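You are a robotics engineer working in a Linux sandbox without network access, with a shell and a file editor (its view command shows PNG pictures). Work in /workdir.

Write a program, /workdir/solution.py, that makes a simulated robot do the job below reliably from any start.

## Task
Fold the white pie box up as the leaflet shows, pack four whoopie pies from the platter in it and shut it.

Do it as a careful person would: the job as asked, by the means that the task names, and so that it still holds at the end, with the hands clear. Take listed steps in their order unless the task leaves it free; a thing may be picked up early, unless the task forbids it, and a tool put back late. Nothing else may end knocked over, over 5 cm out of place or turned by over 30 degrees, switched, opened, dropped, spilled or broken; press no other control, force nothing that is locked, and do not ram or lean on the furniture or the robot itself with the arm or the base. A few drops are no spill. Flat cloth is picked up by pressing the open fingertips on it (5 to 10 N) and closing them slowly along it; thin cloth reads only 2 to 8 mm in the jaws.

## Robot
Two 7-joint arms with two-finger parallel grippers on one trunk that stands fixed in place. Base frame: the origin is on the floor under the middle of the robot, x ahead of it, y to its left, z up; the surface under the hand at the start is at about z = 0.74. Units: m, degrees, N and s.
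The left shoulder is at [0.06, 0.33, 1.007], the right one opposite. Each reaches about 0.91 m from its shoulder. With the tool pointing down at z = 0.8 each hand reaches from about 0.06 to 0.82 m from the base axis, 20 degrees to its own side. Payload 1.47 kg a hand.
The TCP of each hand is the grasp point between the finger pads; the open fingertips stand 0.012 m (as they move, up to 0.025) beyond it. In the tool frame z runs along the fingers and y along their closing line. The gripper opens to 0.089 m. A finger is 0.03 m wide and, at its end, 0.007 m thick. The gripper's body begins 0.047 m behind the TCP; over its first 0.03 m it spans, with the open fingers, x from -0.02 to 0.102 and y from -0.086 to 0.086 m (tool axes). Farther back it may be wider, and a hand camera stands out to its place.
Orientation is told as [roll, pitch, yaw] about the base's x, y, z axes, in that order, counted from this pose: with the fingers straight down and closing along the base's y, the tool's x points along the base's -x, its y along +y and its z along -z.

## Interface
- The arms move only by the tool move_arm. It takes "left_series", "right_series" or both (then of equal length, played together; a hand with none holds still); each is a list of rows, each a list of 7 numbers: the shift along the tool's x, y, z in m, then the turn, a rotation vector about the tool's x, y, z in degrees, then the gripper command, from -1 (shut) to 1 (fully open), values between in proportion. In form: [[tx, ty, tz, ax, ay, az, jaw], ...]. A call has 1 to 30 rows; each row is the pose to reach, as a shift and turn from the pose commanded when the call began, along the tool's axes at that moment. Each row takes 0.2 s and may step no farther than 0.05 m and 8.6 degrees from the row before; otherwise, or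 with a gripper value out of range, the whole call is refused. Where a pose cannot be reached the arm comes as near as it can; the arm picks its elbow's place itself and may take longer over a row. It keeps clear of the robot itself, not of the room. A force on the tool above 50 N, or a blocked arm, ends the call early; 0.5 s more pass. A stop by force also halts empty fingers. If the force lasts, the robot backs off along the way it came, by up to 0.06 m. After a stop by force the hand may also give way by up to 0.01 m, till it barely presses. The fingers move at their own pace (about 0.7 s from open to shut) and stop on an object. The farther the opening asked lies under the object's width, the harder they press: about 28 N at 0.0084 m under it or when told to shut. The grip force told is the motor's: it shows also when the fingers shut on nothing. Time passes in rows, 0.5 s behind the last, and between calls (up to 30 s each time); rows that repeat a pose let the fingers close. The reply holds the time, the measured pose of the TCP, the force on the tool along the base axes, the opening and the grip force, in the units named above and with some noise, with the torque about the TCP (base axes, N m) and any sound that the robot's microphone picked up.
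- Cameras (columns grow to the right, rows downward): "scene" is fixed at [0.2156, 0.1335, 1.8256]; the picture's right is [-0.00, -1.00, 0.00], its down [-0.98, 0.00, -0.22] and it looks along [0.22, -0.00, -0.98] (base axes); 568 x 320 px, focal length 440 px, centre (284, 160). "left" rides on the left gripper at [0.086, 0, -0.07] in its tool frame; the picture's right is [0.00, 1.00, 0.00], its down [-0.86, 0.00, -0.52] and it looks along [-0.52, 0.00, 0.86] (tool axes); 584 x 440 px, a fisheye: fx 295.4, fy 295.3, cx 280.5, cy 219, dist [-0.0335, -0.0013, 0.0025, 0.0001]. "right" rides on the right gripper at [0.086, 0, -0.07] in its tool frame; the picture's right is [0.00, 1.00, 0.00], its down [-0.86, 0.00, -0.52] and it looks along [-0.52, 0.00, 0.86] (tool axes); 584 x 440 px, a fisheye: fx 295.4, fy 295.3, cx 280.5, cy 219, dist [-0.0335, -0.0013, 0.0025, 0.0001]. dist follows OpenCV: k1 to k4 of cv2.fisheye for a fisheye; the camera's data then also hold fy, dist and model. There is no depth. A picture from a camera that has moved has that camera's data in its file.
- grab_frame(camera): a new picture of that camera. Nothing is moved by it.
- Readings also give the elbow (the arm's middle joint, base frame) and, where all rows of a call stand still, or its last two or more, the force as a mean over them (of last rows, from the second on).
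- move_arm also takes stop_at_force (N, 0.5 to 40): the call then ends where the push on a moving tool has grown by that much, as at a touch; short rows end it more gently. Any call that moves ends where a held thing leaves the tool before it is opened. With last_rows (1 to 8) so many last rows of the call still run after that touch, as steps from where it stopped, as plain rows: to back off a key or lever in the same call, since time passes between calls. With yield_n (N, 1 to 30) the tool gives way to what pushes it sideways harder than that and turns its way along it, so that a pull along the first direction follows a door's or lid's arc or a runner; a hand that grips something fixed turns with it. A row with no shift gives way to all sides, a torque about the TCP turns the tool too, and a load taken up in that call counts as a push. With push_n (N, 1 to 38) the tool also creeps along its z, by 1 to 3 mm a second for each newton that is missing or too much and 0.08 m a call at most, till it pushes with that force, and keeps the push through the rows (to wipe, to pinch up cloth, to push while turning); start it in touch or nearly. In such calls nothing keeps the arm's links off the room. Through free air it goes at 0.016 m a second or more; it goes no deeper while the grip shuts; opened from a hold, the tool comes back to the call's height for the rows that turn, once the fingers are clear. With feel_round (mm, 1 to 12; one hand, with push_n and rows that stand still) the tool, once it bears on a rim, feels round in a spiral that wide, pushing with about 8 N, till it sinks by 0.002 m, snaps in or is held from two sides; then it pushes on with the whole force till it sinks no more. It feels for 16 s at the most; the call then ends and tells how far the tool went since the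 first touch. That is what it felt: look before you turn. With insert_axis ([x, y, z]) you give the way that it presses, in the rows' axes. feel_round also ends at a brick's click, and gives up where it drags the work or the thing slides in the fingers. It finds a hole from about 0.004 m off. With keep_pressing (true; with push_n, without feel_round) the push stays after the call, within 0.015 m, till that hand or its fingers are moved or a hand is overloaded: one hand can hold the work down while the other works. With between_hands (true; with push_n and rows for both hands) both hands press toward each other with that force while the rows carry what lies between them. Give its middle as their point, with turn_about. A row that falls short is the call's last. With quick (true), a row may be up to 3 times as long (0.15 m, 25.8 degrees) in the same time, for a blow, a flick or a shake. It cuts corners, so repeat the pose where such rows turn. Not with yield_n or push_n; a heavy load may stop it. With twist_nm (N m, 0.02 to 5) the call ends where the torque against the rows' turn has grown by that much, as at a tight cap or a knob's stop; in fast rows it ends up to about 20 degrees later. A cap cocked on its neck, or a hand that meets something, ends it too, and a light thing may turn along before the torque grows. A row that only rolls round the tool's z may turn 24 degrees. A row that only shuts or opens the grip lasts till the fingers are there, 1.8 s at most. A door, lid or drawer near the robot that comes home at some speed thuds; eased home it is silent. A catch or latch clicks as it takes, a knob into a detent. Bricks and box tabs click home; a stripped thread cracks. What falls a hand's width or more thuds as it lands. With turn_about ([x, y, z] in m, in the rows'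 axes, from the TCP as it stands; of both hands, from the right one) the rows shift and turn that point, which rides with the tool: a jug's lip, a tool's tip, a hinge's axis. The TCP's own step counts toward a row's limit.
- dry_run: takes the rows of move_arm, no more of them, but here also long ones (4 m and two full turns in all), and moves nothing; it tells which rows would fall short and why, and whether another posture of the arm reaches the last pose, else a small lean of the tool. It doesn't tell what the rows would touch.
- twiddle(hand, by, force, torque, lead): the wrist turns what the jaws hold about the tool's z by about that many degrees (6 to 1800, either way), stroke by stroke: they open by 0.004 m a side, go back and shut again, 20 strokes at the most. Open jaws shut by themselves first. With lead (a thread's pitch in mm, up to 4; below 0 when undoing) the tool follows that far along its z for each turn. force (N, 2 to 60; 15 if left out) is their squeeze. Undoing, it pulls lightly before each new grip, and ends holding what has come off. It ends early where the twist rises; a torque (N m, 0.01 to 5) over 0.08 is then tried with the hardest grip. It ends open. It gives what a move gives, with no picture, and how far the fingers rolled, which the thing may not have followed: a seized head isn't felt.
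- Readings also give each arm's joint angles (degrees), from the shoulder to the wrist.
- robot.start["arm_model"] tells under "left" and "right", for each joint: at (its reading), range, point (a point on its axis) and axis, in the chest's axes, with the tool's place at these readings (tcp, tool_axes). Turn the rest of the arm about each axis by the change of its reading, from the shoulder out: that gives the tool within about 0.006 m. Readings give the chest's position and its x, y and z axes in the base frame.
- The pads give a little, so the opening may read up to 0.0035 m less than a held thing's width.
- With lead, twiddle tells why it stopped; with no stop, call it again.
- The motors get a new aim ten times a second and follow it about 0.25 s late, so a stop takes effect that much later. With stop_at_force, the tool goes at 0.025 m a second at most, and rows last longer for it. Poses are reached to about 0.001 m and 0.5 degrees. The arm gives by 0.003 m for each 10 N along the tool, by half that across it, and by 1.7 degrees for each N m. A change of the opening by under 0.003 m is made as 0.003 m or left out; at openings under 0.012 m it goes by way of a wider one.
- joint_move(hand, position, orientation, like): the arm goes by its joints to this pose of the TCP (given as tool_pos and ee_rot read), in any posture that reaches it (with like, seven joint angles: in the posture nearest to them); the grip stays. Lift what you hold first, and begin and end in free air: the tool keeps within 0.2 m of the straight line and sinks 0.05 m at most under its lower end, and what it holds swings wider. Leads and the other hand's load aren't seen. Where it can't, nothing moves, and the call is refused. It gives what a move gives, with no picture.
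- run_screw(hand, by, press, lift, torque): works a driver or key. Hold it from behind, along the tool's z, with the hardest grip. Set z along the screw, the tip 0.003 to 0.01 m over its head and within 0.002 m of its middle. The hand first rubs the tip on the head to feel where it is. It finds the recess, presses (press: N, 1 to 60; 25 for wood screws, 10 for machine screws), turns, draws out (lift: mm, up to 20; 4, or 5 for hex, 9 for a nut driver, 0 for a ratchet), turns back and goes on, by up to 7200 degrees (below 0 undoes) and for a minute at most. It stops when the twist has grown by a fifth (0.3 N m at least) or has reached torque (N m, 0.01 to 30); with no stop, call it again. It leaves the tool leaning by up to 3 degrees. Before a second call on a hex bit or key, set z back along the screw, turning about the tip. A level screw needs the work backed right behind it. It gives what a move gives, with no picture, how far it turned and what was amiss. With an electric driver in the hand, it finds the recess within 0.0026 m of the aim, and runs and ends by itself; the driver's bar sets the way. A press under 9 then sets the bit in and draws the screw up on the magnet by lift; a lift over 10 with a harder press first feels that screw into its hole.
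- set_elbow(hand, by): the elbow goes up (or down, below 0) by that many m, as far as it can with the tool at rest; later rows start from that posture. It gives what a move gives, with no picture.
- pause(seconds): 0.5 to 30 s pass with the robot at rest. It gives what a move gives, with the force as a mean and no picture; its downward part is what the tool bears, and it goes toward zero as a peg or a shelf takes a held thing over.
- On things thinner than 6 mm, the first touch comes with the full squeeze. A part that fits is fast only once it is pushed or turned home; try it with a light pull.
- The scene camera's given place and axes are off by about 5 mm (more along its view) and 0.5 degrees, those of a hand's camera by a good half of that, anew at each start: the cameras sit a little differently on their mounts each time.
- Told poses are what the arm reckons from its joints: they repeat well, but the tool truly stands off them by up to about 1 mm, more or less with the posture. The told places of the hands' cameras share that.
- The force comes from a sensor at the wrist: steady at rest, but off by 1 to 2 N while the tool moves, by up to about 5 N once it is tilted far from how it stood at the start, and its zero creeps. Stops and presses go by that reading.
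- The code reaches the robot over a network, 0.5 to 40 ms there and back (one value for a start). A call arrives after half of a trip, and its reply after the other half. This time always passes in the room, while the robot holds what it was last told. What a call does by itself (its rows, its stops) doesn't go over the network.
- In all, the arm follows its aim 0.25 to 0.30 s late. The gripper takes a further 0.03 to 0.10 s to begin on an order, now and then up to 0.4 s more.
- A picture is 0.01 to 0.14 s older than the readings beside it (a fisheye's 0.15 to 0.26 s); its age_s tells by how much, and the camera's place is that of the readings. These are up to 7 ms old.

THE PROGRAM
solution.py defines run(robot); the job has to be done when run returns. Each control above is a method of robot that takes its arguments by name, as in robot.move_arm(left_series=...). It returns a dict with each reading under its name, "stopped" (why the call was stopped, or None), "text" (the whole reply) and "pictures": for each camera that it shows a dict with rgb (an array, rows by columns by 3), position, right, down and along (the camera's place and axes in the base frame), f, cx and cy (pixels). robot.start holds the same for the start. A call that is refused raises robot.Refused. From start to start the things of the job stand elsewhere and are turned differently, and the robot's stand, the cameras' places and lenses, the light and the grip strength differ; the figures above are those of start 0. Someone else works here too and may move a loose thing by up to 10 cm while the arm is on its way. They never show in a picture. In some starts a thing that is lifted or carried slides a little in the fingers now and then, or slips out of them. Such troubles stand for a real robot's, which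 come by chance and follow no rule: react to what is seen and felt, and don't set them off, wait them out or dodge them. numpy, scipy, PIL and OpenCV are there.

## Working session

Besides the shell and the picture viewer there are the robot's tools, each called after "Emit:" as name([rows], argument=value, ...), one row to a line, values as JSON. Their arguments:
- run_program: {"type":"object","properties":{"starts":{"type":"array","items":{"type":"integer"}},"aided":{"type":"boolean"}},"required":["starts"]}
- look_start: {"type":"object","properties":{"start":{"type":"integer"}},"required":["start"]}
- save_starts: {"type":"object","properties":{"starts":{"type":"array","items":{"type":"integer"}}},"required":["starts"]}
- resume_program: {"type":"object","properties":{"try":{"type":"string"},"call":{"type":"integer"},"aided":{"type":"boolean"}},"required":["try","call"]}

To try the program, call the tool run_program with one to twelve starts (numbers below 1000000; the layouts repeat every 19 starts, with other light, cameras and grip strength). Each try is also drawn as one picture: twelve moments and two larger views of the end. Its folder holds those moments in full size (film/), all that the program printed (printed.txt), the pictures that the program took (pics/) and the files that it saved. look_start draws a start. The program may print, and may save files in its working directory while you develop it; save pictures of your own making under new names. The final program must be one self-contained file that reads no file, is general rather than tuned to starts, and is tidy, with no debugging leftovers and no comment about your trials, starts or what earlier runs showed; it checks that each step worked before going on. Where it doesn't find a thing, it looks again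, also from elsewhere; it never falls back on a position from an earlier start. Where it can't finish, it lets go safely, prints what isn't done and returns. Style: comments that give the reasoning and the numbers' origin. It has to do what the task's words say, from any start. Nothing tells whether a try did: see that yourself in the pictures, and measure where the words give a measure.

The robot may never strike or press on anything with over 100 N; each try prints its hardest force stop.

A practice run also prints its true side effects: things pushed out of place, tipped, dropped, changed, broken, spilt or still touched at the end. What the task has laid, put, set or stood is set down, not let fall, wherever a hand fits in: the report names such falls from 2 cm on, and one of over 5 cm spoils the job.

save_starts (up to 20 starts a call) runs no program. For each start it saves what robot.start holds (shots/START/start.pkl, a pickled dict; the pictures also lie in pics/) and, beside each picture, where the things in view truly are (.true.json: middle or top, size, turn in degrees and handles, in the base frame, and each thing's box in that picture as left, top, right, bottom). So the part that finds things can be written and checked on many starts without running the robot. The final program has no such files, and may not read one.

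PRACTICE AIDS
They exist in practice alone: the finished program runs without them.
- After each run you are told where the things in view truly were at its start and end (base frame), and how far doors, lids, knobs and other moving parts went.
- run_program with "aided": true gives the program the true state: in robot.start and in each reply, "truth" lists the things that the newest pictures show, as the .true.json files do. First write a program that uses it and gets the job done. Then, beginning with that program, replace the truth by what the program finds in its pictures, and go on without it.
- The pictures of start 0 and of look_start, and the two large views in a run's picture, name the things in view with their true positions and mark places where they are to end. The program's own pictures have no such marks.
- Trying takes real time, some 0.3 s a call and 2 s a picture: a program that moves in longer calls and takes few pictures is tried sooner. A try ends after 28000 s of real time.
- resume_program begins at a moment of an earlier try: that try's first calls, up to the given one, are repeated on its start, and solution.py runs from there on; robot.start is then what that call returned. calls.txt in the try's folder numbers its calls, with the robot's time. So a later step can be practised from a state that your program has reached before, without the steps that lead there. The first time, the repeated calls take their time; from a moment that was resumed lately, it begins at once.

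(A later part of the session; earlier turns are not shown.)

```bash
cd /workdir; cat src/a_model.py src/d_arms.py
```

```text
"""Fold the pie box, pack four whoopie pies in it and shut it.

A model of the blank, with an angle for each crease, is fitted to the hand cameras' pictures before
and after every step. All moves are laid out on that model, and a step that doesn't show as done
is repeated.

Lengths are in mm, angles in degrees and forces in N. In the box's own frame the origin lies on
the table under the middle of the base, v runs towards the lid and u across, away from the robot.
"""
import collections
import contextlib
import itertools
import re
from functools import partial

import cv2
import numpy as np
from scipy.spatial.transform import Rotation

L, R = 'left', 'right'
OTHER = {L: R, R: L}
TABLE = 740.0
UP = np.array([0.0, 0.0, 1.0])


class Trouble(Exception):
    """A step did not go as planned; the hands let go, look again and may retry."""


# ---------------------------------------------------------------------------------- geometry

def vec(*values):
    return np.array(values, float)


def sind(angle):
    return np.sin(np.radians(angle))


def cosd(angle):
    return np.cos(np.radians(angle))


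def about(axis, angle):
    return Rotation.from_rotvec(np.asarray(axis, float) * angle, degrees=True).as_matrix()


def rx(angle):
    return about((1, 0, 0), angle)


def rz(angle):
    return about(UP, angle)


DOWN = np.diag([-1.0, 1.0, -1.0])  # the tool's axes at roll, pitch and yaw 0


def tip_reach(opening):
    """How far the fingertips stand beyond the TCP: they swing on 55 mm links, from 12 mm when
    wide open to 25 mm when nearly shut."""
    return np.sqrt(55 ** 2 - (opening / 2 - 9) ** 2) - 30.04


def shifted(pose, by):
    return pose[0] + by, pose[1], pose[2]


class Frame:
    """A place and heading on the table."""

    def __init__(self, x, y, yaw=0.0):
        self.place = vec(x, y, yaw)
        self.origin = vec(x, y, TABLE)
        self.yaw = yaw
        self.axes = rz(yaw)

    def world(self, points):
        return self.origin + np.asarray(points, float) @ self.axes.T

    def local(self, points):
        return (np.asarray(points, float) - self.origin) @ self.axes

    def pose(self, tips, turn=np.eye(3), opening=0.0):
        """The hand's (TCP, axes, opening) that puts the middle of its fingertips at a point."""
        axes = self.axes @ turn @ DOWN
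        return self.world(tips) - tip_reach(opening) * axes[:, 2], axes, opening

    def differs(self, other):
        """By more than two fits to pictures do: 6 mm or 2 degrees."""
        return np.abs((self.place - other.place) * (1, 1, 3)).max() > 6

    def towards(self, other, step):
        """Frames from here to the other; a degree of turn counts as 5 mm of travel."""
        change = other.place - self.place
        count = int(max(np.hypot(*change[:2]), 5 * abs(change[2])) / step) + 1
        return [Frame(*(self.place + change * k / count)) for k in range(1, count + 1)]


# ---------------------------------------------------------------------------------- the blank

CARD = 3.0
NEAR, FAR = -1, 1
SIDE_NAME = {NEAR: 'near', FAR: 'far'}


def blank_panels():
    """name: (parent, point on the crease, way out from it, outline), all as the blank lies flat.
    The sizes were measured on close pictures of the blank."""
    def band(v0, half0, v1, half1):
        return [(-half0, v0), (half0, v0), (half1, v1), (-half1, v1)]

    panels = {
        'base': (None, None, None, band(-96.5, 91.5, 96.5, 91.5)),
        'front wall': ('base', (0, -96.5), (0, -1), band(-96.5, 92.5, -147.7, 92.5)),
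        'wall top': ('front wall', (0, -147.7), (0, -1), band(-147.7, 89, -154.7, 89)),
        'inner wall': ('wall top', (0, -154.7), (0, -1), band(-154.7, 89, -204.5, 86)),
        'back wall': ('base', (0, 96.5), (0, 1), band(96.5, 92.5, 147.7, 92.5)),
        'lid': ('back wall', (0, 147.7), (0, 1), band(147.7, 87, 330.5, 87)),
        'flap': ('lid', (0, 330.5), (0, 1), band(330.5, 81, 373, 70)),
    }
    for sign, name in SIDE_NAME.items():
        def mirror(*outline):
            return [(sign * u, v) for u, v in outline]

        side = name + ' side'
        panels[side] = ('base', (sign * 91.5, 0), (sign, 0),
                        mirror((91.5, -95), (142, -95), (142, 94), (91.5, 94)))
        panels[name + ' front ear'] = (side, (0, -93.5), (0, -1), mirror(
            (94.5, -93.5), (141, -93.5), (141, -134), (131, -154), (94.5, -154)))
        panels[name + ' back ear'] = (side, (0, 92), (0, 1), mirror(
            (94, 92), (140, 92), (140, 132), (130, 151.3), (94, 151.3)))
        panels[name + ' wing'] = ('lid', (sign * 87, 0), (sign, 0), mirror(
            (87, 153), (94, 155), (103, 160), (113, 170), (129.5, 200), (129.5, 307), (87, 324)))
        panels[name + ' tab'] = ('inner wall', None, None, mirror(
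            (33, -200), (67, -200), (67, -207.5), (33, -207.5)))
    return panels


PANELS = blank_panels()
CORNERS = {name: np.array([(u, v, z) for u, v in panel[3] for z in (0, CARD)], float)
           for name, panel in PANELS.items()}


class Box(Frame):
    """The box as last seen: where it stands and how far each crease is folded."""

    def __init__(self, x, y, yaw, folds=None):
        super().__init__(x, y, yaw)
        self.folds = dict(folds or {name: 0.0 for name, panel in PANELS.items() if panel[1]})

    def folded(self, changes):
        return Box(*self.place, {**self.folds, **changes})

    def corners(self):
        """Each panel's corners in the base frame; the creases lie halfway through the card."""
        placed = {None: (self.axes, self.origin)}
        for name, (parent, crease, out, _) in PANELS.items():
            axes, origin = placed[parent]
            if self.folds.get(name):
                turn, pivot = about((out[1], -out[0], 0), self.folds[name]), vec(*crease, CARD / 2)
                axes, origin = axes @ turn, origin + axes @ (pivot - turn @ pivot)
            placed[name] = axes, origin
        return {name: placed[name][1] + CORNERS[name] @ placed[name][0].T for name in PANELS}


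# ---------------------------------------------------------------------------------- moving

WIDE = 88.9  # the gripper's full opening
# Joint angles with the elbow up and every joint far from its ends, over the middle of the table.
EASY_POSTURE = {L: [12, -22, -15, 128, -6, 70, -135], R: [50, 10, -3, 100, 0, 72, -132]}


class Arms:
    """Moves the hands through poses (TCP, tool axes, opening) given in the base frame."""

    def __init__(self, robot):
        self.robot, self.reply = robot, robot.start
        self.aim = {hand: (*self.measured(hand), self.opening(hand)) for hand in (L, R)}
        self.pressing = set()
        self.clicks = 0

    def measured(self, hand):
        turn = Rotation.from_euler('xyz', self.reply[hand + '_ee_rot'], degrees=True)
        return 1000 * np.array(self.reply[hand + '_tool_pos']), turn.as_matrix() @ DOWN

    def opening(self, hand):
        return 1000 * self.reply[hand + '_opening']

    def force(self, hand):
        return np.array(self.reply.get(hand + '_mean force', self.reply[hand + '_wrist_force']))

    def grip(self, hand):
        return self.reply[hand + '_grip_force']

    def tips(self, hand):
        position, axes = self.measured(hand)
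        return position + tip_reach(self.opening(hand)) * axes[:, 2]

    def picture(self, hand):
        return self.robot.grab_frame(camera=hand)['pictures'][hand]

    def give(self, hand):
        """The tool's shift per newton in this posture. Springy joints account for most of it; the
        figures are fitted to presses on the table. Aiming off by this times a force applies it."""
        model = self.robot.start['arm_model'][hand]
        turn, shift, axes, points = np.eye(3), np.zeros(3), [], []
        changes = np.subtract(self.reply[hand + '_joint angles'], model['at'])
        for axis, point, change in zip(model['axis'], model['point'], changes):
            axes.append(turn @ axis)
            points.append(turn @ point + shift)
            joint = about(axes[-1], change)
            turn, shift = joint @ turn, joint @ (shift - points[-1]) + points[-1]
        levers = np.cross(axes, turn @ model['tcp'] + shift - np.array(points)).T
        along = self.aim[hand][1][:, 2]
        return (levers * 1300 / vec(1500, 1500, 1000, 1000, 1000, 800, 800) @ levers.T
                + 0.16 * np.eye(3) + 0.08 * np.outer(along, along))

    def play(self, paths, **options):
        """Play one pose a row for each hand. Returns whether a touch ended it early."""
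        # A hand that gets no rows relaxes, so one that presses is told to stay.
        paths = {**{hand: [self.aim[hand]] for hand in self.pressing}, **paths}
        count = max(map(len, paths.values()))
        paths = {hand: list(path) + [path[-1]] * (count - len(path)) for hand, path in paths.items()}
        done = resumed = 0
        while done < count:
            series = {hand + '_series': [self.row(hand, pose) for pose in path[done:done + 30]]
                      for hand, path in paths.items()}
            try:
                self.reply = self.robot.move_arm(**series, **options)
            except self.robot.Refused as refusal:
                raise Trouble(refusal) from None
            why, text = self.reply['stopped'], self.reply['text']
            self.clicks += text.count('click')
            for hand, path in paths.items():
                self.aim[hand] = path[done:done + 30][-1]
                if why or hand + ' hand out of reach' in text:
                    self.resync(hand)
            if 'out of reach' in text:
                raise Trouble('a hand could not reach its place')
            row = re.search(r'row (\d+)', why or '')
            if not why:
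                done += 30
            elif 'held thing' in why and row and resumed < 8:
                # Card that gives between the fingers can be taken for a lost load.
                done, resumed = done + int(row[1]) - 1, resumed + 1
                paths = self.rejoin(paths, done)
                count = len(next(iter(paths.values())))
            elif 'stop_at_force' in options and 'limit' not in why:
                return True
            else:
                raise Trouble(why)
        return False

    def resync(self, hand):
        """After a stop, the robot counts from the measured pose instead of the one aimed at."""
        position, axes = self.measured(hand)
        same = Rotation.from_matrix(self.aim[hand][1].T @ axes).magnitude() < np.radians(1)
        self.aim[hand] = position, self.aim[hand][1] if same else axes, self.aim[hand][2]

    def by_joints(self, hand, pose):
        """Go through free air into an easy posture, where the robot finds a way."""
        orientation = Rotation.from_matrix(pose[1] @ DOWN).as_euler('xyz', degrees=True)
        try:
            self.reply = self.robot.joint_move(hand=hand, position=(pose[0] / 1000).tolist(),
                                               orientation=orientation.tolist(), like=EASY_POSTURE[hand])
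        except self.robot.Refused:
            return
        self.aim[hand] = *pose[:2], self.aim[hand][2]
        if self.reply['stopped']:
            self.resync(hand)

    def rejoin(self, paths, row):
        """Put in the rows that lead from where the hands stopped back to their paths."""
        leads = {hand: self.route(hand, [path[row]])[:-1] for hand, path in paths.items()}
        count = max(map(len, leads.values()))
        return {hand: path[:row] + leads[hand] + [path[row]] * (count - len(leads[hand])) + path[row:]
                for hand, path in paths.items()}

    def row(self, hand, pose):
        position, axes, _ = self.aim[hand]
        return [*((pose[0] - position) @ axes / 1000).tolist(),
                *Rotation.from_matrix(axes.T @ pose[1]).as_rotvec(degrees=True).tolist(),
                float(np.clip(2 * pose[2] / WIDE - 1, -1, 1))]

    def route(self, hand, poses, step=45):
        """Straight lines through the poses, within the 50 mm and 8.6 degrees that a row may go."""
        rows, (start, axes, _) = [], self.aim[hand]
        for position, goal, opening in poses:
            turn = Rotation.from_matrix(axes.T @ goal).as_rotvec(degrees=True)
            count = int(max(np.linalg.norm(position - start) / step, np.linalg.norm(turn) / 8) - 1e-6) + 1
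            rows += [(start + (position - start) * k, axes @ about(turn, k), opening)
                     for k in np.arange(1, count + 1) / count]
            start, axes = position, goal
        return rows

    def go_both(self, ways, step=45, wait=0, **options):
        paths = {hand: self.route(hand, poses, step) for hand, poses in ways.items()}
        return self.play({hand: path + path[-1:] * wait for hand, path in paths.items()}, **options)

    def go(self, hand, *poses, **options):
        return self.go_both({hand: poses}, **options)

    def offset(self, hand, by):
        return shifted(self.aim[hand], np.asarray(by, float))

    def raised(self, hand, height):
        """The present pose with the fingertips at least this high over the table."""
        position, axes, opening = self.aim[hand]
        return self.offset(hand, UP * max(0, TABLE + height - position[2] - tip_reach(opening) * axes[2, 2]))

    def jaw(self, hand, opening, wait=2):
        self.go(hand, (*self.aim[hand][:2], opening), wait=wait)

    def touch(self, hand, depth=15):
        """Go down until the fingertips bear 2 N; returns their height over the table. A stop takes
        effect 0.3 s late, which at 10 mm/s is 3 mm and about 10 N more."""
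        if not self.go(hand, self.offset(hand, -depth * UP), step=2, stop_at_force=2):
            raise Trouble('the fingertips met nothing')
        return self.tips(hand)[2] - TABLE

    def press(self, hand, force):
        """Press down from a touch and stay so. Returns a function giving the pose that adds a
        further force to the press."""
        touching, give = self.aim[hand], self.give(hand)

        def pushing(extra=0):
            return shifted(touching, give @ (extra - force * UP))

        self.go(hand, pushing(), step=4)
        self.pressing.add(hand)
        return pushing

    def ease(self, hand):
        """Take a press back straight off the card; going up from the aim would drag it along."""
        self.pressing.discard(hand)
        self.go(hand, (self.measured(hand)[0] + 3 * UP, *self.aim[hand][1:]), step=5)

    def heading(self, hand):
        """The tool's yaw, counted the way round that this wrist can turn."""
        y_axis = self.aim[hand][1][:, 1]
        low = -45 if hand == L else -315
        return (np.degrees(np.arctan2(-y_axis[0], y_axis[1])) - low) % 360 + low

    def face(self, yaws):
        """Spin upright hands about their own axes, which may go at 24 degrees a row."""
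        for _ in range(2):  # a row's turn is told from the call's start, so it must stay under 180
            turns = {hand: np.clip(yaw - self.heading(hand), -170, 170) for hand, yaw in yaws.items()}
            count = int(np.ceil(max(map(abs, turns.values())) / 22 - 0.02))
            if count:
                self.play({hand: [(self.aim[hand][0], self.aim[hand][1] @ rz(-turn * k / count), self.aim[hand][2])
                                  for k in range(1, count + 1)] for hand, turn in turns.items()})
```

```bash
cd /workdir; sed -n 1,340p src/e_job.py
```

```text
# ---------------------------------------------------------------------------------- folding

class Lever:
    """Raises a panel that lies flat on the table, where no finger fits under it. With the jaws
    40 mm open, one fingertip pushes into the panel's free edge and lifts it by friction. The hand
    then twists so that the other finger, whose tip is by now lower than the card, takes over and
    can't slip off. The other hand holds the card down meanwhile.

    out leads from the crease to the free edge, which is length away; across runs along the crease.
    lift is the force at the edge that makes the crease yield (about 0.27 N m for these creases),
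    and push, at least twice that, presses hard enough for friction to carry it."""

    def __init__(self, job, hand, name, crease, out, across, length, lift, push, turn=np.eye(3)):
        self.job, self.arms, self.box, self.hand = job, job.arms, job.box, hand
        self.flat = job.box.folds[name] < 10
        self.crease, self.out, self.across = vec(*crease, 0), vec(*out, 0), vec(*across, 0)
        self.length, self.lift, self.push, self.turn = length, lift, push, turn
        self.edge = self.floor = 0.0  # how far the edge and the table are felt to be off the model

    def pose(self, out, up, twist=0, lean=0):
        """The foremost finger corner this far out from the crease, the lowest this high. The
        corners lie half the opening plus a fingertip's 7 mm aside, and half its 30 mm ahead."""
        turn = about(np.cross(self.across, self.out), twist) @ about(np.cross(UP, self.across), lean)
        corners = np.array([27 * k * self.across - 15 * self.out for k in (-1, 1)]) @ turn.T
        tips = (self.crease + self.out * (out + self.edge - (corners @ self.out).min())
                + UP * (up + self.floor - corners[:, 2].min()))
        return self.box.pose(tips, turn @ self.turn, 40)

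    def approach(self, spot, tilt, force):
        """Feel for the table 9 mm outside the edge, then hold the card down at this spot."""
        arms, hand, holder = self.arms, self.hand, OTHER[self.hand]
        arms.go(hand, self.pose(self.length + 9, 80, 5), wait=1)
        self.job.confirm(hand)
        arms.go(hand, self.pose(self.length + 9, 9, 5), wait=1)
        self.floor = arms.touch(hand)
        if abs(self.floor) > 2.2:  # on the card they would stand 3 mm up
            raise Trouble('the fingers did not land on the table beside the card')
        self.give = arms.give(hand)
        self.holding = self.job.hold(holder, spot, tilt, force)

    def play(self, rows):
        """Rows are (out, up, push inwards, push upwards, twist, lean). The holding hand pushes
        back against three quarters of the inward force, and the table's friction does the rest."""
        out = self.box.axes @ self.out
        forces = [UP * row[3] - out * row[2] for row in rows]
        self.arms.play({
            self.hand: [shifted(self.pose(*row[:2], *row[4:]), self.give @ force)
                        for row, force in zip(rows, forces)],
            OTHER[self.hand]: [self.holding(-0.75 * force * (1, 1, 0)) for force in forces]})

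    def stroke(self):
        """Bring the panel upright and ease it back to the 40 degrees or so where it stays."""
        length, push = self.length, self.push
        # A light press on the table keeps the fingertip from riding up over the card.
        self.play([(length + 4, 0, 0, -2, 5)] + [(length, 0, push * k, -2.5, 5) for k in (0, 0.3, 0.65, 1, 1)])
        if self.flat:
            self.edge += (self.arms.measured(self.hand)[0] - self.pose(length, 0, 5)[0]) @ self.box.axes @ self.out

        def lift(angle):  # the crease's resistance at the edge: it yields at 14 degrees, then softens
            return self.lift * np.interp(angle, (0, 14, 60, 90), (0, 1, 0.75, 0.65))

        gap = 7  # leaning 8 degrees lifts the first finger this far, and the card with it
        first = np.degrees(gap / length)
        rows = [(length, 0, push, lift(first * k) - 1, 5, 8 * k) for k in (0.1, 0.25, 0.45, 0.65, 0.85, 1)]
        rows += [(length, 0, 0.9 * push, lift(first) - 1, twist, 8) for twist in (3, 1, -1, -3, -5)]
        for angle in np.r_[np.linspace(first, 30, int(length / 10))[1:], np.arange(36, 89, 6.5)]:
            # The steeper the panel, the more of the turning is done by the inward push alone.
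            inwards = min(0.9 * push, 1.25 * lift(angle) / sind(angle))
            upwards = max(-1, (lift(angle) - inwards * sind(angle)) / cosd(angle))
            below = np.interp(angle, (25, 88), (gap, 2 * gap))
            rows.append((length * cosd(angle), length * sind(angle) - below, inwards, upwards, -5, 8))
        self.play(rows + rows[-1:])
        self.play([(length * cosd(angle) + clear, length * sind(angle) - 2 * gap, 0, 0, -5, 8)
                   for angle, clear in ((80, 0), (70, 0), (60, 0), (50, 1), (42, 4), (38, 8))])

    def leave(self):
        self.arms.go(self.hand, self.pose(self.length + 12, 0.6 * self.length), self.pose(self.length + 12, 100))


HOME = {L: (180, 35), R: (-90, 0)}  # v and yaw of the hands over the box between steps
HOME_HEIGHT = 255                   # from here each camera sees nearly the whole blank
VIEWPOINTS = ((0, 0), (-40, -60), (40, 60), (40, -50), (-30, 50))  # shifts of home for further looks
LEAN_AWAY = {L: rx(-35) @ rz(180), R: rx(35)}  # a holding hand leans to its own side, clear of the other
# The best y for the box while the hands work on its front and on its lid: either end then lies
# between the shoulders, and the blank's front end stays clear of the right arm's side of the table.
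FRONT_WORK, LID_WORK = 260, 130
# With the front wall locked, the side walls and front ears are drawn upright too.
LOCKED = {'front wall': 89.5, 'wall top': 85, 'inner wall': 94, 'near side': 89, 'far side': 89,
          'near front ear': 89.5, 'far front ear': 89.5}
PIE_GRIP = 47  # the cake gives way with about 0.45 N a mm from 52 on: 2 N here, far under the 7 that dent
# Where the pies go: 18 mm apart, and far enough from the walls for the lid's wings and flap.
PLACES = ((36, 37), (-36, 37), (36, -35), (-36, -35))

# rests are the angles at which a step's creases come to rest, slack how far they may fall short.
Step = collections.namedtuple('Step', 'what action rests slack check', defaults=(14, lambda: True))


class Job:
    def __init__(self, robot):
        self.arms, self.ground = Arms(robot), Ground()
        self.mounts = {L: np.zeros(6), R: np.zeros(6)}
        self.views, self.box = {}, None
        self.to_confirm = self.doubted = False

    # ------------------------------------------------------------------------------ looking

    def view(self, hand, close=False):
        return View(hand, self.arms.picture(hand), self.mounts[hand], self.views[hand] if close else None)

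    def home(self, over):
        """Both hands straight up out of the work, then high above this place, open for the view."""
        arms = self.arms
        for hand in list(arms.pressing):
            arms.ease(hand)
        above = Frame(*np.clip(over[:2], (360, 60), (520, 330)))  # within both arms' reach
        for _ in range(2):
            try:
                arms.go_both({hand: [arms.raised(hand, 100),
                                     above.pose((0, v, HOME_HEIGHT), rz(arms.heading(hand)), WIDE)]
                              for hand, (v, _) in HOME.items()})
                arms.face({hand: yaw for hand, (_, yaw) in HOME.items()})
                break
            except Trouble:
                self.unwind()
        for hand in HOME:
            # The arm picks its elbow's place as it goes, and over many moves the shoulder's three
            # joints drift towards postures from which the next step is out of reach.
            if np.abs(np.subtract(arms.reply[hand + '_joint angles'], EASY_POSTURE[hand])[:3]).max() > 40:
                arms.by_joints(hand, arms.aim[hand])
        arms.go_both({hand: [arms.aim[hand]] for hand in HOME})  # a picture is up to 0.26 s old

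    def unwind(self):
        """Bring each arm into an easy posture, high over its own side of the table."""
        for hand, y in ((L, 330), (R, -200)):
            self.arms.by_joints(hand, Frame(400, y, HOME[hand][1]).pose((0, 0, 300), opening=WIDE))

    def survey(self):
        """Find the flat blank, from up to three places. Seen from opposite headings, a camera's
        mounting error shows with opposite signs, so the same fit takes it from 3 mm down to about 1."""
        self.unwind()
        for over in ((400, 150), (480, 280), (380, 60)):
            self.home(over)
            self.views = {hand: self.view(hand) for hand in (L, R)}
            self.arms.face({L: 180, R: -180})
            self.arms.go_both({hand: [self.arms.offset(hand, (30, 60, 0))] for hand in (L, R)}, wait=2)
            views = [*self.views.values(), self.view(L), self.view(R)]
            mounts = dict(self.mounts)
            box, share = fit_box(views, search_box(views, Box(430, 200, 0), np.arange(-60, 61, 5)), {}, mounts)
            if share > 0.75:  # a wrong fit matches well under half of the outline
                self.mounts, self.box, self.to_confirm = mounts, box, True
                self.ground.add(views, box)
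                return
        raise Trouble('the blank was not found')

    def look(self, expected=None, viewpoint=0):
        """Go home and fit the box again; if it isn't where it was, search, also from elsewhere."""
        expected, over = expected or {}, self.box.place[:2]
        for aside in np.roll(VIEWPOINTS, -viewpoint, 0):
            self.home(over + aside)
            self.views = {hand: self.view(hand) for hand in (L, R)}
            views = list(self.views.values())
            fits = [fit_step(views, self.box, expected)]
            if fits[0][1] < 0.8:
                for case in (expected, {}):
                    found = search_box(views, self.box.folded(case), self.box.yaw + np.arange(-45, 46, 5))
                    fits.append(fit_step(views, Box(*found.place, self.box.folds), expected))
            box, share = max(fits, key=lambda fit: fit[1])
            if share > 0.6:
                break
        else:
            raise Trouble('the box was not found again')
        self.box, self.to_confirm, self.doubted = box, box.differs(self.box) or not self.doubted, False
        self.ground.add(views, box)

    def confirm(self, hand):
        """Just before a step's first touch, check that nobody has moved the box since the look.
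        If the next look shows that the doubt was unfounded, the retry goes without this check."""
        if self.to_confirm:
            self.to_confirm = False
            spread = {name: 5 for name, angle in self.box.folds.items() if angle}
            box, share = fit_box([self.view(hand, close=True)], self.box, spread)
            self.doubted = share < 0.45 or box.differs(self.box)  # from so close the fingers hide much
            if self.doubted:
                raise Trouble('the box does not seem to be where it was seen')

    def pies_in(self, view):
        """The pies in a picture: in the box, on the bare table, or on the platter."""
        inside = fill([self.box.world(BASE)])
        beside = ((grown(self.ground.top(), -30) > 0) & (grown(inside, 21) == 0)
                  & (np.linalg.norm(MAP_POINTS[..., :2] - SHOULDER[R], axis=-1) < LONGEST_REACH))
        bare = cv2.blur(np.float32(view.cardness < -0.5), (27, 27)) > 0.25  # blue shows all round
        return distinct(find_pies(view, CARD, grown(inside, -18) > 0) + find_pies(view, 0, beside & bare)
                        + find_pies(view, PLATTER, beside & ~bare))

    # ------------------------------------------------------------------------------ handling

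    def let_go(self):
        """After trouble, set down a pie that may be held and free the card without pulling at it."""
        arms = self.arms
        with contextlib.suppress(Trouble):
            if arms.aim[R][2] == PIE_GRIP:
                arms.go(R, arms.offset(R, UP * (TABLE + 5 - arms.tips(R)[2])), step=5, stop_at_force=2.5)
                self.release_pie()
            for hand in (L, R):
                if hand in arms.pressing:
                    arms.ease(hand)
                if arms.grip(hand) > 1 and arms.opening(hand) > 1:
                    arms.jaw(hand, min(WIDE, max(36, arms.opening(hand) + 16)))

    def hold(self, hand, spot, tilt, force):
        """Press the card to the table with shut fingertips; see Arms.press for what is returned."""
        arms = self.arms
        if hand == L:
            arms.face({L: 180})
        arms.go(hand, self.box.pose((*spot, 90), tilt), wait=1)
        self.confirm(hand)
        arms.go(hand, self.box.pose((*spot, 11), tilt), wait=1)
        arms.touch(hand)
        return arms.press(hand, force)

    def pinch(self, hand, wall, turn):
        """Take an upright panel between the fingers at this point. It may lean out by 10 degrees,
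        so the jaws come down wide and a little outside it."""
        arms, box = self.arms, self.box
        above = vec(wall[0] * 1.05, wall[1], 100)
        arms.go(hand, box.pose(above, turn, 44), wait=1)
        self.confirm(hand)
        arms.go(hand, box.pose((*above[:2], wall[2]), turn, 44))
        arms.go(hand, box.pose(wall, turn, 20), wait=1)
        arms.go(hand, box.pose(wall, turn, 0), wait=3)
        if not 1 < arms.opening(hand) < 5:  # one thickness of card
            raise Trouble('the fingers did not close on the card')
        arms.pressing.add(hand)

    def unpinch(self, hand):
        self.arms.pressing.discard(hand)
        self.arms.jaw(hand, 36)

    def make_room(self, needs, wishes, best_y):
        """Slide the box to where a step has room. Card can slip under the fingers, so look and repeat."""
        for _ in range(3):
            way = plan_move(self.ground, self.box, needs, wishes, best_y)
            if not way:
                return
            (self.slide_tray if self.is_locked() else self.slide_blank)(way)
            self.box = Box(*way[-1].place, self.box.folds)
            self.look()

    def slide_blank(self, way):
        """Two fingertips far apart press with 8 N and draw the blank along; it takes 2.6 N each."""
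        arms, box = self.arms, self.box
        spots, turns = {L: vec(0, 210, 0), R: vec(0, -125, 0)}, {L: rz(45), R: rz(-30)}

        def pose(frame, hand, height):
            return frame.pose(spots[hand] + height * UP, turns[hand])

        arms.go_both({hand: [pose(box, hand, 80)] for hand in spots}, wait=1)
        self.confirm(L)
        arms.go_both({hand: [pose(box, hand, 12)] for hand in spots}, wait=1)
        heights = {hand: arms.touch(hand) for hand in spots}
        paths = {}
        for hand, height in heights.items():
            give = arms.give(hand)
            poses = [pose(frame, hand, height) for frame in [box] + way]
            moves = [np.zeros(3)] + [b[0] - a[0] for a, b in zip(poses, poses[1:])]
            paths[hand] = [shifted(each, give @ (2.6 * move / (np.linalg.norm(move) + 0.5) - 8 * UP))
                           for each, move in zip(poses, moves)]
            paths[hand] += [paths[hand][-1], pose(way[-1], hand, height + 2)]
        arms.play(paths)

    def slide_tray(self, way):
        """Once it is locked, the double front wall is stiff enough to lead the box by."""
        arms = self.arms

        def pose(frame, height, opening):
            return frame.pose((0, -93, height), opening=opening)

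        arms.go(R, pose(self.box, 85, 40), wait=1)
        self.confirm(R)
        arms.go(R, pose(self.box, 25, 40))
        arms.go(R, pose(self.box, 25, 18), wait=1)
        arms.go(R, pose(self.box, 25, 0), wait=3)
        arms.go(R, *[pose(frame, 25, 0) for frame in way], wait=2)
        arms.go(R, pose(way[-1], 25, 36), wait=2)

    # ------------------------------------------------------------------------------ the box
    # A crease springs back by 50 to 65 degrees, less the longer it was held. So whatever has to
    # stand by itself is bent that far past upright and held there for 3 or 4 s.

    def raise_side(self, sign):
        name = SIDE_NAME[sign] + ' side'
        self.make_room([name], ['far side', 'front ears', 'front wall'], FRONT_WORK)
        hand = R if sign == NEAR else L
        lever = Lever(self, hand, name, (sign * 91.5, 0), (sign, 0), (0, sign), 50.5, 5.6, 12)
        lever.approach((-sign * 10, -sign * 15), LEAN_AWAY[OTHER[hand]], 24)
        lever.stroke()
        # With the hand level again, both fingers take the wall over to 142 degrees, on an arc well
        # below its edge, and then follow it back.
        lever.play([(50, 22, 0, 0, -2, 4), (50, 24, 0, 0)])
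        rows = [(36, 25, 0, 0), (26, 30, 2, 0), (15, 34, 3, 0), (5, 34, 4, 0), (-5, 34, 4, 0), (-13, 34, 4, -1),
                (-21, 34, 4, -2), (-28, 33, 4, -3), (-33, 31, 4, -3), (-36, 29, 4, -4)]
        lever.play(rows + rows[-1:] * 20)
        lever.play([(out, up, 0, 0) for out, up in ((-33, 32), (-28, 38), (-15, 46), (0, 53), (10, 60), (10, 90))])
        self.arms.go(hand, self.box.pose((sign * 90, 120 * sign, 130), opening=40))

    def fold_ears(self, end):
        """Shut fingers come down outside each ear and sweep it round its crease to 145 degrees."""
        if end == 'front':
            self.make_room(['front ears'], ['front wall'], FRONT_WORK)
        else:
            self.make_room(['back ears', 'front grip'], ['near wing', 'far wing', 'flap'], LID_WORK)
        arms, box = self.arms, self.box
        hand, along = (R, -1) if end == 'front' else (L, 1)
        self.hold(OTHER[hand], (0, 20 if hand == R else 10), LEAN_AWAY[OTHER[hand]], 17)
        for sign in (NEAR, FAR):
            def pose(u, v, height=22):
                return box.pose((sign * u, along * v, height))

            arms.go(hand, pose(130, 128, 90), pose(130, 128), wait=1)
            arms.go(hand, pose(78, 128), pose(55, 115), pose(57, 69), step=12, wait=15)
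            arms.go(hand, pose(55, 110), pose(55, 112, 90), step=20)
        arms.go(hand, box.pose((0, along * 200, 130)))

    def raise_front(self):
        """Front wall, wall top and inner wall come up as one plate, 108 mm long."""
        self.make_room(['front wall'], [], FRONT_WORK)
        self.arms.face({R: -90})
        lever = Lever(self, R, 'front wall', (0, -96.5), (0, -1), (-1, 0), 108, 2.6, 8, rz(-90))
        lever.approach((0, 0), LEAN_AWAY[L], 22)
        lever.stroke()
        lever.leave()

    def roll_front(self):
        """Roll the inner wall over the ears and down inside, while the left hand holds the far
        side. wall is the front wall's angle, roll the sum of the two creases at its top, and tilt
        how far the hand leans back from the box."""
        arms, box = self.arms, self.box

        def face(wall, roll, along=38):
```

```bash
cd /workdir; sed -n 340,670p src/e_job.py
```

```text
        def face(wall, roll, along=38):
            """A point on the inner wall's outer face, and its normal."""
            normal = vec(0, -sind(wall + roll), -cosd(wall + roll))
            ahead = vec(0, -cosd(wall + roll), sind(wall + roll))
            top = vec(0, -96.5 - 51.2 * cosd(wall), 1.5 + 51.2 * sind(wall))
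            return top + along * ahead + 7 * (ahead if roll <= 90 else vec(0, 1, 0)) + 1.5 * normal, normal

        def across(tilt):
            return vec(0, cosd(tilt), sind(tilt))

        def shut_on(point, normal, tilt):
            return box.pose(point + 7 * abs(across(tilt) @ normal) * normal, rx(tilt))

        def inner_on(point, tilt, opening):
            return box.pose(point - across(tilt) * opening / 2, rx(tilt), opening)

        def outer_on(height, tilt, opening):
            return box.pose(vec(0, -98, height) + across(tilt) * opening / 2, rx(tilt), opening)

        def squeeze(height, tilt):
            arms.go(R, (*outer_on(height, tilt, arms.opening(R))[:2], 0), wait=3)

        arms.face({L: 90})
        self.pinch(L, (91.5, 35, 22), rx(-30) @ rz(90))
        # Shut fingers push the plate up against the ears and bend its upper half over them. When
        # they draw back, it stays hooked by about 50 degrees.
        rest = box.folds['front wall']
        clear = -117 - 108 * cosd(rest)
        arms.go(R, box.pose((0, clear - 5, 115), rx(30)), box.pose((0, clear, 108 * sind(rest) - 20), rx(30)))
        arms.go(R, *[shut_on(*face(wall, 0, 36), 30) for wall in np.linspace(rest - 4, 85, 6)], step=16)
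        give = arms.give(R)
        arms.go(R, *[shifted(shut_on(*face(90, roll, 36), 30), -give @ box.axes @ face(90, roll)[1] * min(5, roll / 10))
                     for roll in (0, 15, 30, 45, 60, 75, 85, 95, 100)], step=8, wait=10)
        arms.go(R, *[shut_on(*face(wall, roll), tilt) for wall, roll, tilt in (
            (90, 90, 32), (80, 75, 36), (70, 65, 40), (55, 60, 43), (40, 55, 45), (30, 50, 45))], step=12)
        # The open jaws now span the hook. The outer finger keeps the front wall up, and the inner
        # one carries the inner wall round as the hand comes upright.
        arms.go(R, inner_on(face(30, 50)[0], 45, 62), step=8, wait=3)
        for wall, roll, tilt in ((45, 60, 45), (55, 63, 45), (65, 65, 45), (75, 70, 44), (83, 78, 41)):
            arms.go(R, inner_on(face(wall, roll)[0], tilt, 62), step=8, wait=1)
        for roll, tilt in ((90, 35), (105, 30), (120, 24), (135, 17), (150, 11)):
            point, normal = face(90, roll)
            arms.go(R, shifted(inner_on(point, tilt, (point[1] + 98) / cosd(tilt)), give @ (-5 * normal[2] * UP)),
                    step=6, wait=2)
        arms.go(R, outer_on(6, 5, 29), step=3, wait=2)
        arms.go(R, outer_on(6, 3, 23), step=3, wait=2)
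        # The tabs drag on the base. Rising while they squeeze, the fingers lift them along until
        # the two walls lie together, which with the gap for the ears is 10 to 11 mm.
        for _ in range(3):
            for height in (6, 9, 12, 15, 18):
                squeeze(height, 3)
                if arms.opening(R) < 14:
                    break
            for height in (12, 9, 7):
                squeeze(height, 0)
            if arms.opening(R) < 11.5:
                break
        closed = arms.opening(R) < 14
        arms.jaw(R, 40)
        if not closed:
            raise Trouble('the inner wall did not close on the front wall')
        self.unpinch(L)
        arms.go_both({L: [arms.raised(L, 100), box.pose((60, 120, 140), rz(90), 36)], R: [arms.raised(R, 80)]})
        self.lock_front()

    def lock_front(self):
        """Press on the wall's top, in the middle and if need be over each tab, till both have clicked."""
        arms, box = self.arms, self.box
        for u in (0, -45, 45):
            arms.go(R, box.pose((u, -92, 80)), wait=3)
            arms.go(R, box.pose((u, -92, 64)), wait=1)
            arms.touch(R)
            arms.press(R, 28)
            arms.go(R, arms.aim[R], wait=15)
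            arms.ease(R)
            arms.go(R, arms.raised(R, 80))
            if arms.clicks >= 2:
                self.box = box.folded(LOCKED)
                return

    def is_locked(self):
        """The inner wall lies within the box's outline, so the clicks have to tell for it."""
        return self.arms.clicks >= 2 and self.box.folds['front wall'] > 76

    def crease_wing(self, sign):
        """Wings and flap are creased before the lid is raised, while the table still backs it. For
        the near wing both hands turn round, which keeps their cameras clear of the robot."""
        name = SIDE_NAME[sign] + ' wing'
        self.make_room([name, 'front grip'], ['far wing', 'flap'], LID_WORK)
        if sign == NEAR:
            self.arms.face({L: 180, R: -180})
        turn = rz(180 if sign == NEAR else 0)
        length, radius, top = 42.5, 30.5, 160  # bent to 160 degrees it rests at 92, and clears the side wall
        lever = Lever(self, L, name, (sign * 87, 245), (sign, 0), (0, 1), length, 6, 12, turn)
        lever.approach((-sign * 22, 228), rx(42) @ turn, 24)
        lever.stroke()
        lever.play([(length, 18, 0, 0, -2, 4), (length, 19.5, 0, 0)])
        rows = [(length * cosd(angle) + 1.5, min(radius, length * sind(angle) - 8), 3 * (angle > 50), 0)
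                for angle in (45, 60, 75, 90)]
        rows += [(radius * cosd(angle) + 1.5 * sind(angle), 1.5 + radius * sind(angle) - 1.5 * cosd(angle),
                  5 * sind(angle), 5 * cosd(angle)) for angle in np.arange(100, top + 1, 10)]
        lever.play(rows + rows[-1:] * 20)
        lever.play([((radius + clear) * cosd(angle), (radius + clear) * sind(angle) + 3, 0, 0) for angle, clear in (
            (top - 8, 0), (top - 25, 2), (top - 45, 5), (105, 12), (90, 22), (85, 60))])
        self.arms.go(L, self.box.pose((sign * 100, 340, 130), turn, 40))

    def crease_flap(self):
        """The flap stays at 45 degrees, so that it later springs against the front wall and holds the lid."""
        self.make_room(['flap', 'front grip'], [], LID_WORK)
        self.arms.face({L: 270})
        lever = Lever(self, L, 'flap', (0, 330.5), (0, 1), (1, 0), 42.5, 6, 12, rz(-90))
        lever.approach((-15, 225), rx(42), 24)
        lever.stroke()
        lever.leave()

    def raise_lid(self):
        """Swing lid and back wall up by the far wing. The lid's weight takes them back to 29 degrees,
        which leaves the box open for packing, and room for a finger behind the lid."""
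        arms, box = self.arms, self.box
        crease, grip = vec(0, 96.5, 1.5), vec(87, 270, 20)

        def pose(angle, opening=0, above=0):
            return box.pose(crease + rx(angle) @ (grip + above * UP - crease), rx(angle - 27) @ rz(-90), opening)

        arms.face({L: 270})
        self.hold(R, (-25, 10), LEAN_AWAY[R], 18)
        self.pinch(L, grip, rx(-27) @ rz(-90))
        arms.go(L, *map(pose, range(5, 81, 5)), step=20, wait=12)
        arms.go(L, *map(pose, range(75, 25, -5)), step=20, wait=1)
        self.unpinch(L)
        arms.go(L, pose(30, 36, 90))

    def shut(self):
        """Push the lid over and tuck its flap in. The box is light, so one hand always stands
        against it where the other would push it to."""
        arms, box = self.arms, self.box

        def corner(point, tilt, way):
            """The shut fingers with their narrow face towards way * v and that face's tip here."""
            return box.pose(vec(*point) - way * 15 * vec(0, cosd(tilt), sind(tilt)), rx(tilt) @ rz(90 * way))

        def on_lid(wall, lid, along, inwards):
            return (vec(0, 96.5 + 51.2 * cosd(wall), 1.5 + 51.2 * sind(wall))
                    + rx(wall + lid) @ vec(0, along, inwards))

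        def behind_lid(wall, lid, along, tilt):
            return corner(on_lid(wall, lid, along, -1.5), tilt, -1)

        def on_flap(lid, flap):  # 26 mm down the flap, whose crease is 182.8 mm along the lid
            return corner(on_lid(90, lid, 182.8 + 26 * cosd(flap) + 1.5 * sind(flap),
                                 26 * sind(flap) - 1.5 * cosd(flap)), 12, 1)

        # The left hand pushes the back wall up against the ears and the lid on to 62 degrees.
        arms.face({L: 270, R: -270})
        arms.go(R, corner((0, -115, 100), 15, 1), wait=1)
        self.confirm(R)
        arms.go(R, corner((0, -108, 30), 15, 1), corner((0, -98, 30), 15, 1))
        arms.go(L, corner((0, 400, 240), -10, -1), corner((0, 385, 45), -30, -1), behind_lid(10, 0, 168, -30))
        arms.go(L, *[behind_lid(*each, -30) for each in (
            (20, 0, 168), (35, 0, 166), (50, 0, 165), (65, 0, 164), (80, 0, 162), (90, 0, 160), (90, 15, 157),
            (90, 30, 155))], behind_lid(90, 45, 153, -24), step=15, wait=1)
        arms.go(R, corner((0, -150, 40), 12, 1), corner((0, -150, 170), 12, 1))
        arms.go(L, behind_lid(90, 54, 152, -20), behind_lid(90, 62, 152, -16), step=15, wait=1)
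        # The right hand takes the lid over by its flap, and the left goes behind the back wall.
        arms.go(R, shifted(on_flap(62, 45), 25 * UP))
        arms.go(R, on_flap(63, 51), step=8, wait=1)
        arms.pressing.add(R)
        arms.go(L, arms.offset(L, box.axes @ (0, 10, 20)), step=8)
        arms.go(L, corner((0, 120, 130), -16, -1), corner((0, 112, 44), -16, -1))
        backing = corner((0, 98, 44), -16, -1)
        arms.go(L, backing, step=5, wait=1)
        # Bent past 100 degrees, which takes 5 N, the flap's edge passes inside the front wall.
        give = {hand: arms.give(hand) for hand in (L, R)}
        for lid, flap in ((63, 60), (63, 70), (63, 80), (64, 90), (66, 100), (70, 104), (74, 104), (77, 103),
                          (80, 101)):
            force = box.axes @ vec(0, sind(lid), -cosd(lid)) * 5 * min(1, (flap - 45) / 50)
            arms.go_both({R: [shifted(on_flap(lid, flap), give[R] @ force)],
                          L: [shifted(backing, -give[L] @ (force * (1, 1, 0)))]}, step=4, wait=1)
        arms.go_both({R: [shifted(on_flap(80, 97), box.axes @ (0, -8, 0))], L: [backing]}, step=3, wait=2)
        arms.pressing.clear()
        # Last, the lid's front is pushed down to the walls' height.
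        arms.go(R, arms.offset(R, box.axes @ (0, -10, 0)), arms.offset(R, box.axes @ (0, -10, 45)),
                box.pose((0, -62, 105), rz(90)))
        arms.go(R, box.pose((0, -66, 80), rz(90)), box.pose((0, -66, 53), rz(90)), step=3, wait=10)
        arms.go(R, box.pose((0, -66, 70), rz(90)), step=4)
        arms.go(L, arms.offset(L, box.axes @ (0, 20, 0)))

    def is_shut(self):
        """A level lid has turned 180 degrees in all; on an untucked flap it stands 12 or more short."""
        return self.box.folds['back wall'] + self.box.folds['lid'] > 171

    # ------------------------------------------------------------------------------ the pies

    def best_grip(self, pie, pies):
        """(room for the fingers, their yaw) at a pie; diagonal to the box where that fits. Open
        by 74 mm, the fingers take up from 35 to 49 mm on either side."""
        others = [other for other in pies if np.linalg.norm(other - pie) > PIE_RADIUS]

        def room(yaw):
            fingers = Frame(*pie[:2], yaw).world([(x, y, 0) for x in (-15, 0, 15) for y in (-49, -35, 35, 49)])
            beyond = (np.abs(self.box.local(fingers)[:, :2] - (0, 2)) - (91.5, 93)).max(1)
            walls = (-beyond if self.is_packed(pie) else beyond).min() - 5
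            return min([walls, 5] + [np.linalg.norm((fingers - other)[:, :2], axis=1).min() - PIE_RADIUS
                                     for other in others])

        yaws = self.box.yaw - vec(45, 30, 60, 15, 75, 0, 90, 105, 120, 135, 150, 165)
        return max(((room(yaw), yaw) for yaw in yaws), key=lambda grip: grip[0])

    def is_packed(self, pie):
        return np.abs(self.box.local(pie)[:2]).max() < 90

    def to_pack(self, pies):
        """The pies that are to be moved: first any that fell into the box, then the nearest."""
        astray = [pie for pie in pies if self.is_packed(pie) and self.best_grip(pie, pies)[0] > 0
                  and np.linalg.norm(self.box.local(pie)[:2] - PLACES, axis=1).min() > 14]
        return astray + sorted((pie for pie in pies if not self.is_packed(pie)),
                               key=lambda pie: np.linalg.norm(pie - self.box.origin))

    def holds(self, count):
        """Whether the last look showed this many pies in their places."""
        pies = [pie for pie in self.pies_in(self.views[R]) if self.is_packed(pie)]
        return len(pies) >= count and not self.to_pack(pies)

    def find_pie(self):
        """Bring the right hand over the next pie, which a close picture has to bear out. If there
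        is none, look over the right side of the table. Returns that pie and all that are known."""
        arms, pies = self.arms, self.pies_in(self.views[R])
        for lookout in (None, (470, -170), (580, -230), (380, -260), (560, -60)):
            if lookout:
                arms.go(R, arms.raised(R, 150), Frame(*lookout).pose((0, 0, HOME_HEIGHT), opening=WIDE), wait=2)
                view = self.view(R, close=True)
                self.ground.add([view], self.box)
                pies = distinct(self.pies_in(view) + pies)
            for pie in self.to_pack(pies):
                over = Frame(*pie[:2], self.box.yaw - 45)
                arms.go(R, *[over.pose((0, 0, height), opening=74) for height in (150, 75)], wait=2)
                near = self.pies_in(self.view(R, close=True))
                pies = distinct(near + [other for other in pies if other is not pie])
                for found in near:
                    if np.linalg.norm((found - pie)[:2]) < 20:
                        return found, pies
        raise Trouble('no further pie was found')

    def pack_pie(self):
        """Take a pie 5 mm above its underside, so that the pads bear on both cakes, carry it 15 mm
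        over the front wall and set it down. If something is in the way there, it goes back."""
        arms, box = self.arms, self.box
        arms.go(L, box.pose((0, 260, HOME_HEIGHT + 20), rz(35), WIDE))
        pie, pies = self.find_pie()
        source, height = Frame(*pie[:2], self.best_grip(pie, pies)[1]), pie[2] - TABLE + 5
        others = [box.local(other)[:2] for other in pies if other is not pie]
        place = max(PLACES, key=lambda at: min([60] + [np.linalg.norm(other - at) for other in others]))

        arms.go(R, *[source.pose((0, 0, z), opening=74) for z in (75, 62 if self.is_packed(pie) else 50)], wait=1)
        if arms.go(R, source.pose((0, 0, height), opening=74), step=5, stop_at_force=2.5):
            raise Trouble('the fingers met something beside the pie')
        # Shutting in two stages keeps the fingers from overshooting. On soft cake they may still
        # chatter for a while, and would lose it then, so the grip has to read calm twice running.
        arms.go(R, source.pose((0, 0, height), opening=56), wait=1)
        calm = []
        while calm[-2:] != [True, True] and len(calm) < 7:
            arms.go(R, source.pose((0, 0, height), opening=PIE_GRIP), wait=1 if calm else 3)
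            calm.append(bool(arms.grip(R) < 4 and arms.opening(R) < PIE_GRIP + 2.5))
        for spot, down in ((Frame(*box.world((*place, 0))[:2], box.yaw - 45), CARD + 5), (source, height)):
            arms.go(R, arms.raised(R, 72), step=20)
            arms.go(R, spot.pose((0, 0, 72), opening=PIE_GRIP), step=30, wait=1)
            arms.go(R, spot.pose((0, 0, down), opening=PIE_GRIP), step=5, stop_at_force=2.5)
            if arms.tips(R)[2] < TABLE + down + 18:  # on another pie it would stop 28 mm short
                break
        self.release_pie()

    def release_pie(self):
        """Open only 5 mm a side, which leaves the neighbours alone."""
        arms = self.arms
        arms.go(R, (arms.aim[R][0] - (tip_reach(PIE_GRIP) - tip_reach(64)) * UP, arms.aim[R][1], 64), wait=2)
        arms.go(R, arms.raised(R, 90), step=30)

    # ------------------------------------------------------------------------------ the whole job

    def steps(self):
        def ears(end, angle):
            return {f'{name} {end} ear': angle for name in SIDE_NAME.values()}

        closed = {'back wall': 88, 'lid': 92, 'flap': 87, 'near wing': 92, 'far wing': 92, **ears('back', 89.5)}
        return [
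            Step('raise the near side', partial(self.raise_side, NEAR), {'near side': 81}),
            Step('raise the far side', partial(self.raise_side, FAR), {'far side': 81}),
            Step('fold the front ears in', partial(self.fold_ears, 'front'), ears('front', 82)),
            Step('raise the front wall', self.raise_front, {'front wall': 39}),
            Step('roll the front wall over the ears', self.roll_front, LOCKED, np.inf, self.is_locked),
            Step('fold the back ears in', partial(self.fold_ears, 'back'), ears('back', 84)),
            # A wing that leans out by 9 degrees would land on the side wall.
            Step('fold the near wing in', partial(self.crease_wing, NEAR), {'near wing': 92}, 9),
            Step('fold the far wing in', partial(self.crease_wing, FAR), {'far wing': 92}, 9),
            Step('fold the flap in', self.crease_flap, {'flap': 45}),
            Step('raise the back wall and lid', self.raise_lid, {'back wall': 29}),
            *[Step(f'pack pie {count}', self.pack_pie, {}, check=partial(self.holds, count)) for count in (1, 2, 3, 4)],
            Step('shut the lid', self.shut, closed, check=self.is_shut),
        ]

    def carry_out(self, step):
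        """Do a step until a look shows it done. Each look is from another place, so that a fault
        of one view can't repeat."""
        for viewpoint in range(len(VIEWPOINTS)):
            try:
                step.action()
            except Trouble as trouble:
                print(f'While trying to {step.what}: {trouble}.')
                self.let_go()
            self.look(step.rests, viewpoint)
            if all(self.box.folds[name] > angle - step.slack for name, angle in step.rests.items()) and step.check():
                return
        raise Trouble(f'{len(VIEWPOINTS)} attempts to {step.what} failed')

    def run(self):
        steps = self.steps()
        try:
            self.survey()
            while steps:
                self.carry_out(steps[0])
                steps.pop(0)
            print('The box is folded, holds four pies and is shut.')
        except Trouble as trouble:
            print(f'Giving up: {trouble}. Not done: {", ".join(step.what for step in steps)}.')
            self.let_go()
            with contextlib.suppress(Trouble):
                self.arms.go_both({hand: [self.arms.raised(hand, 150)] for hand in (L, R)})


def run(robot):
    Job(robot).run()
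```

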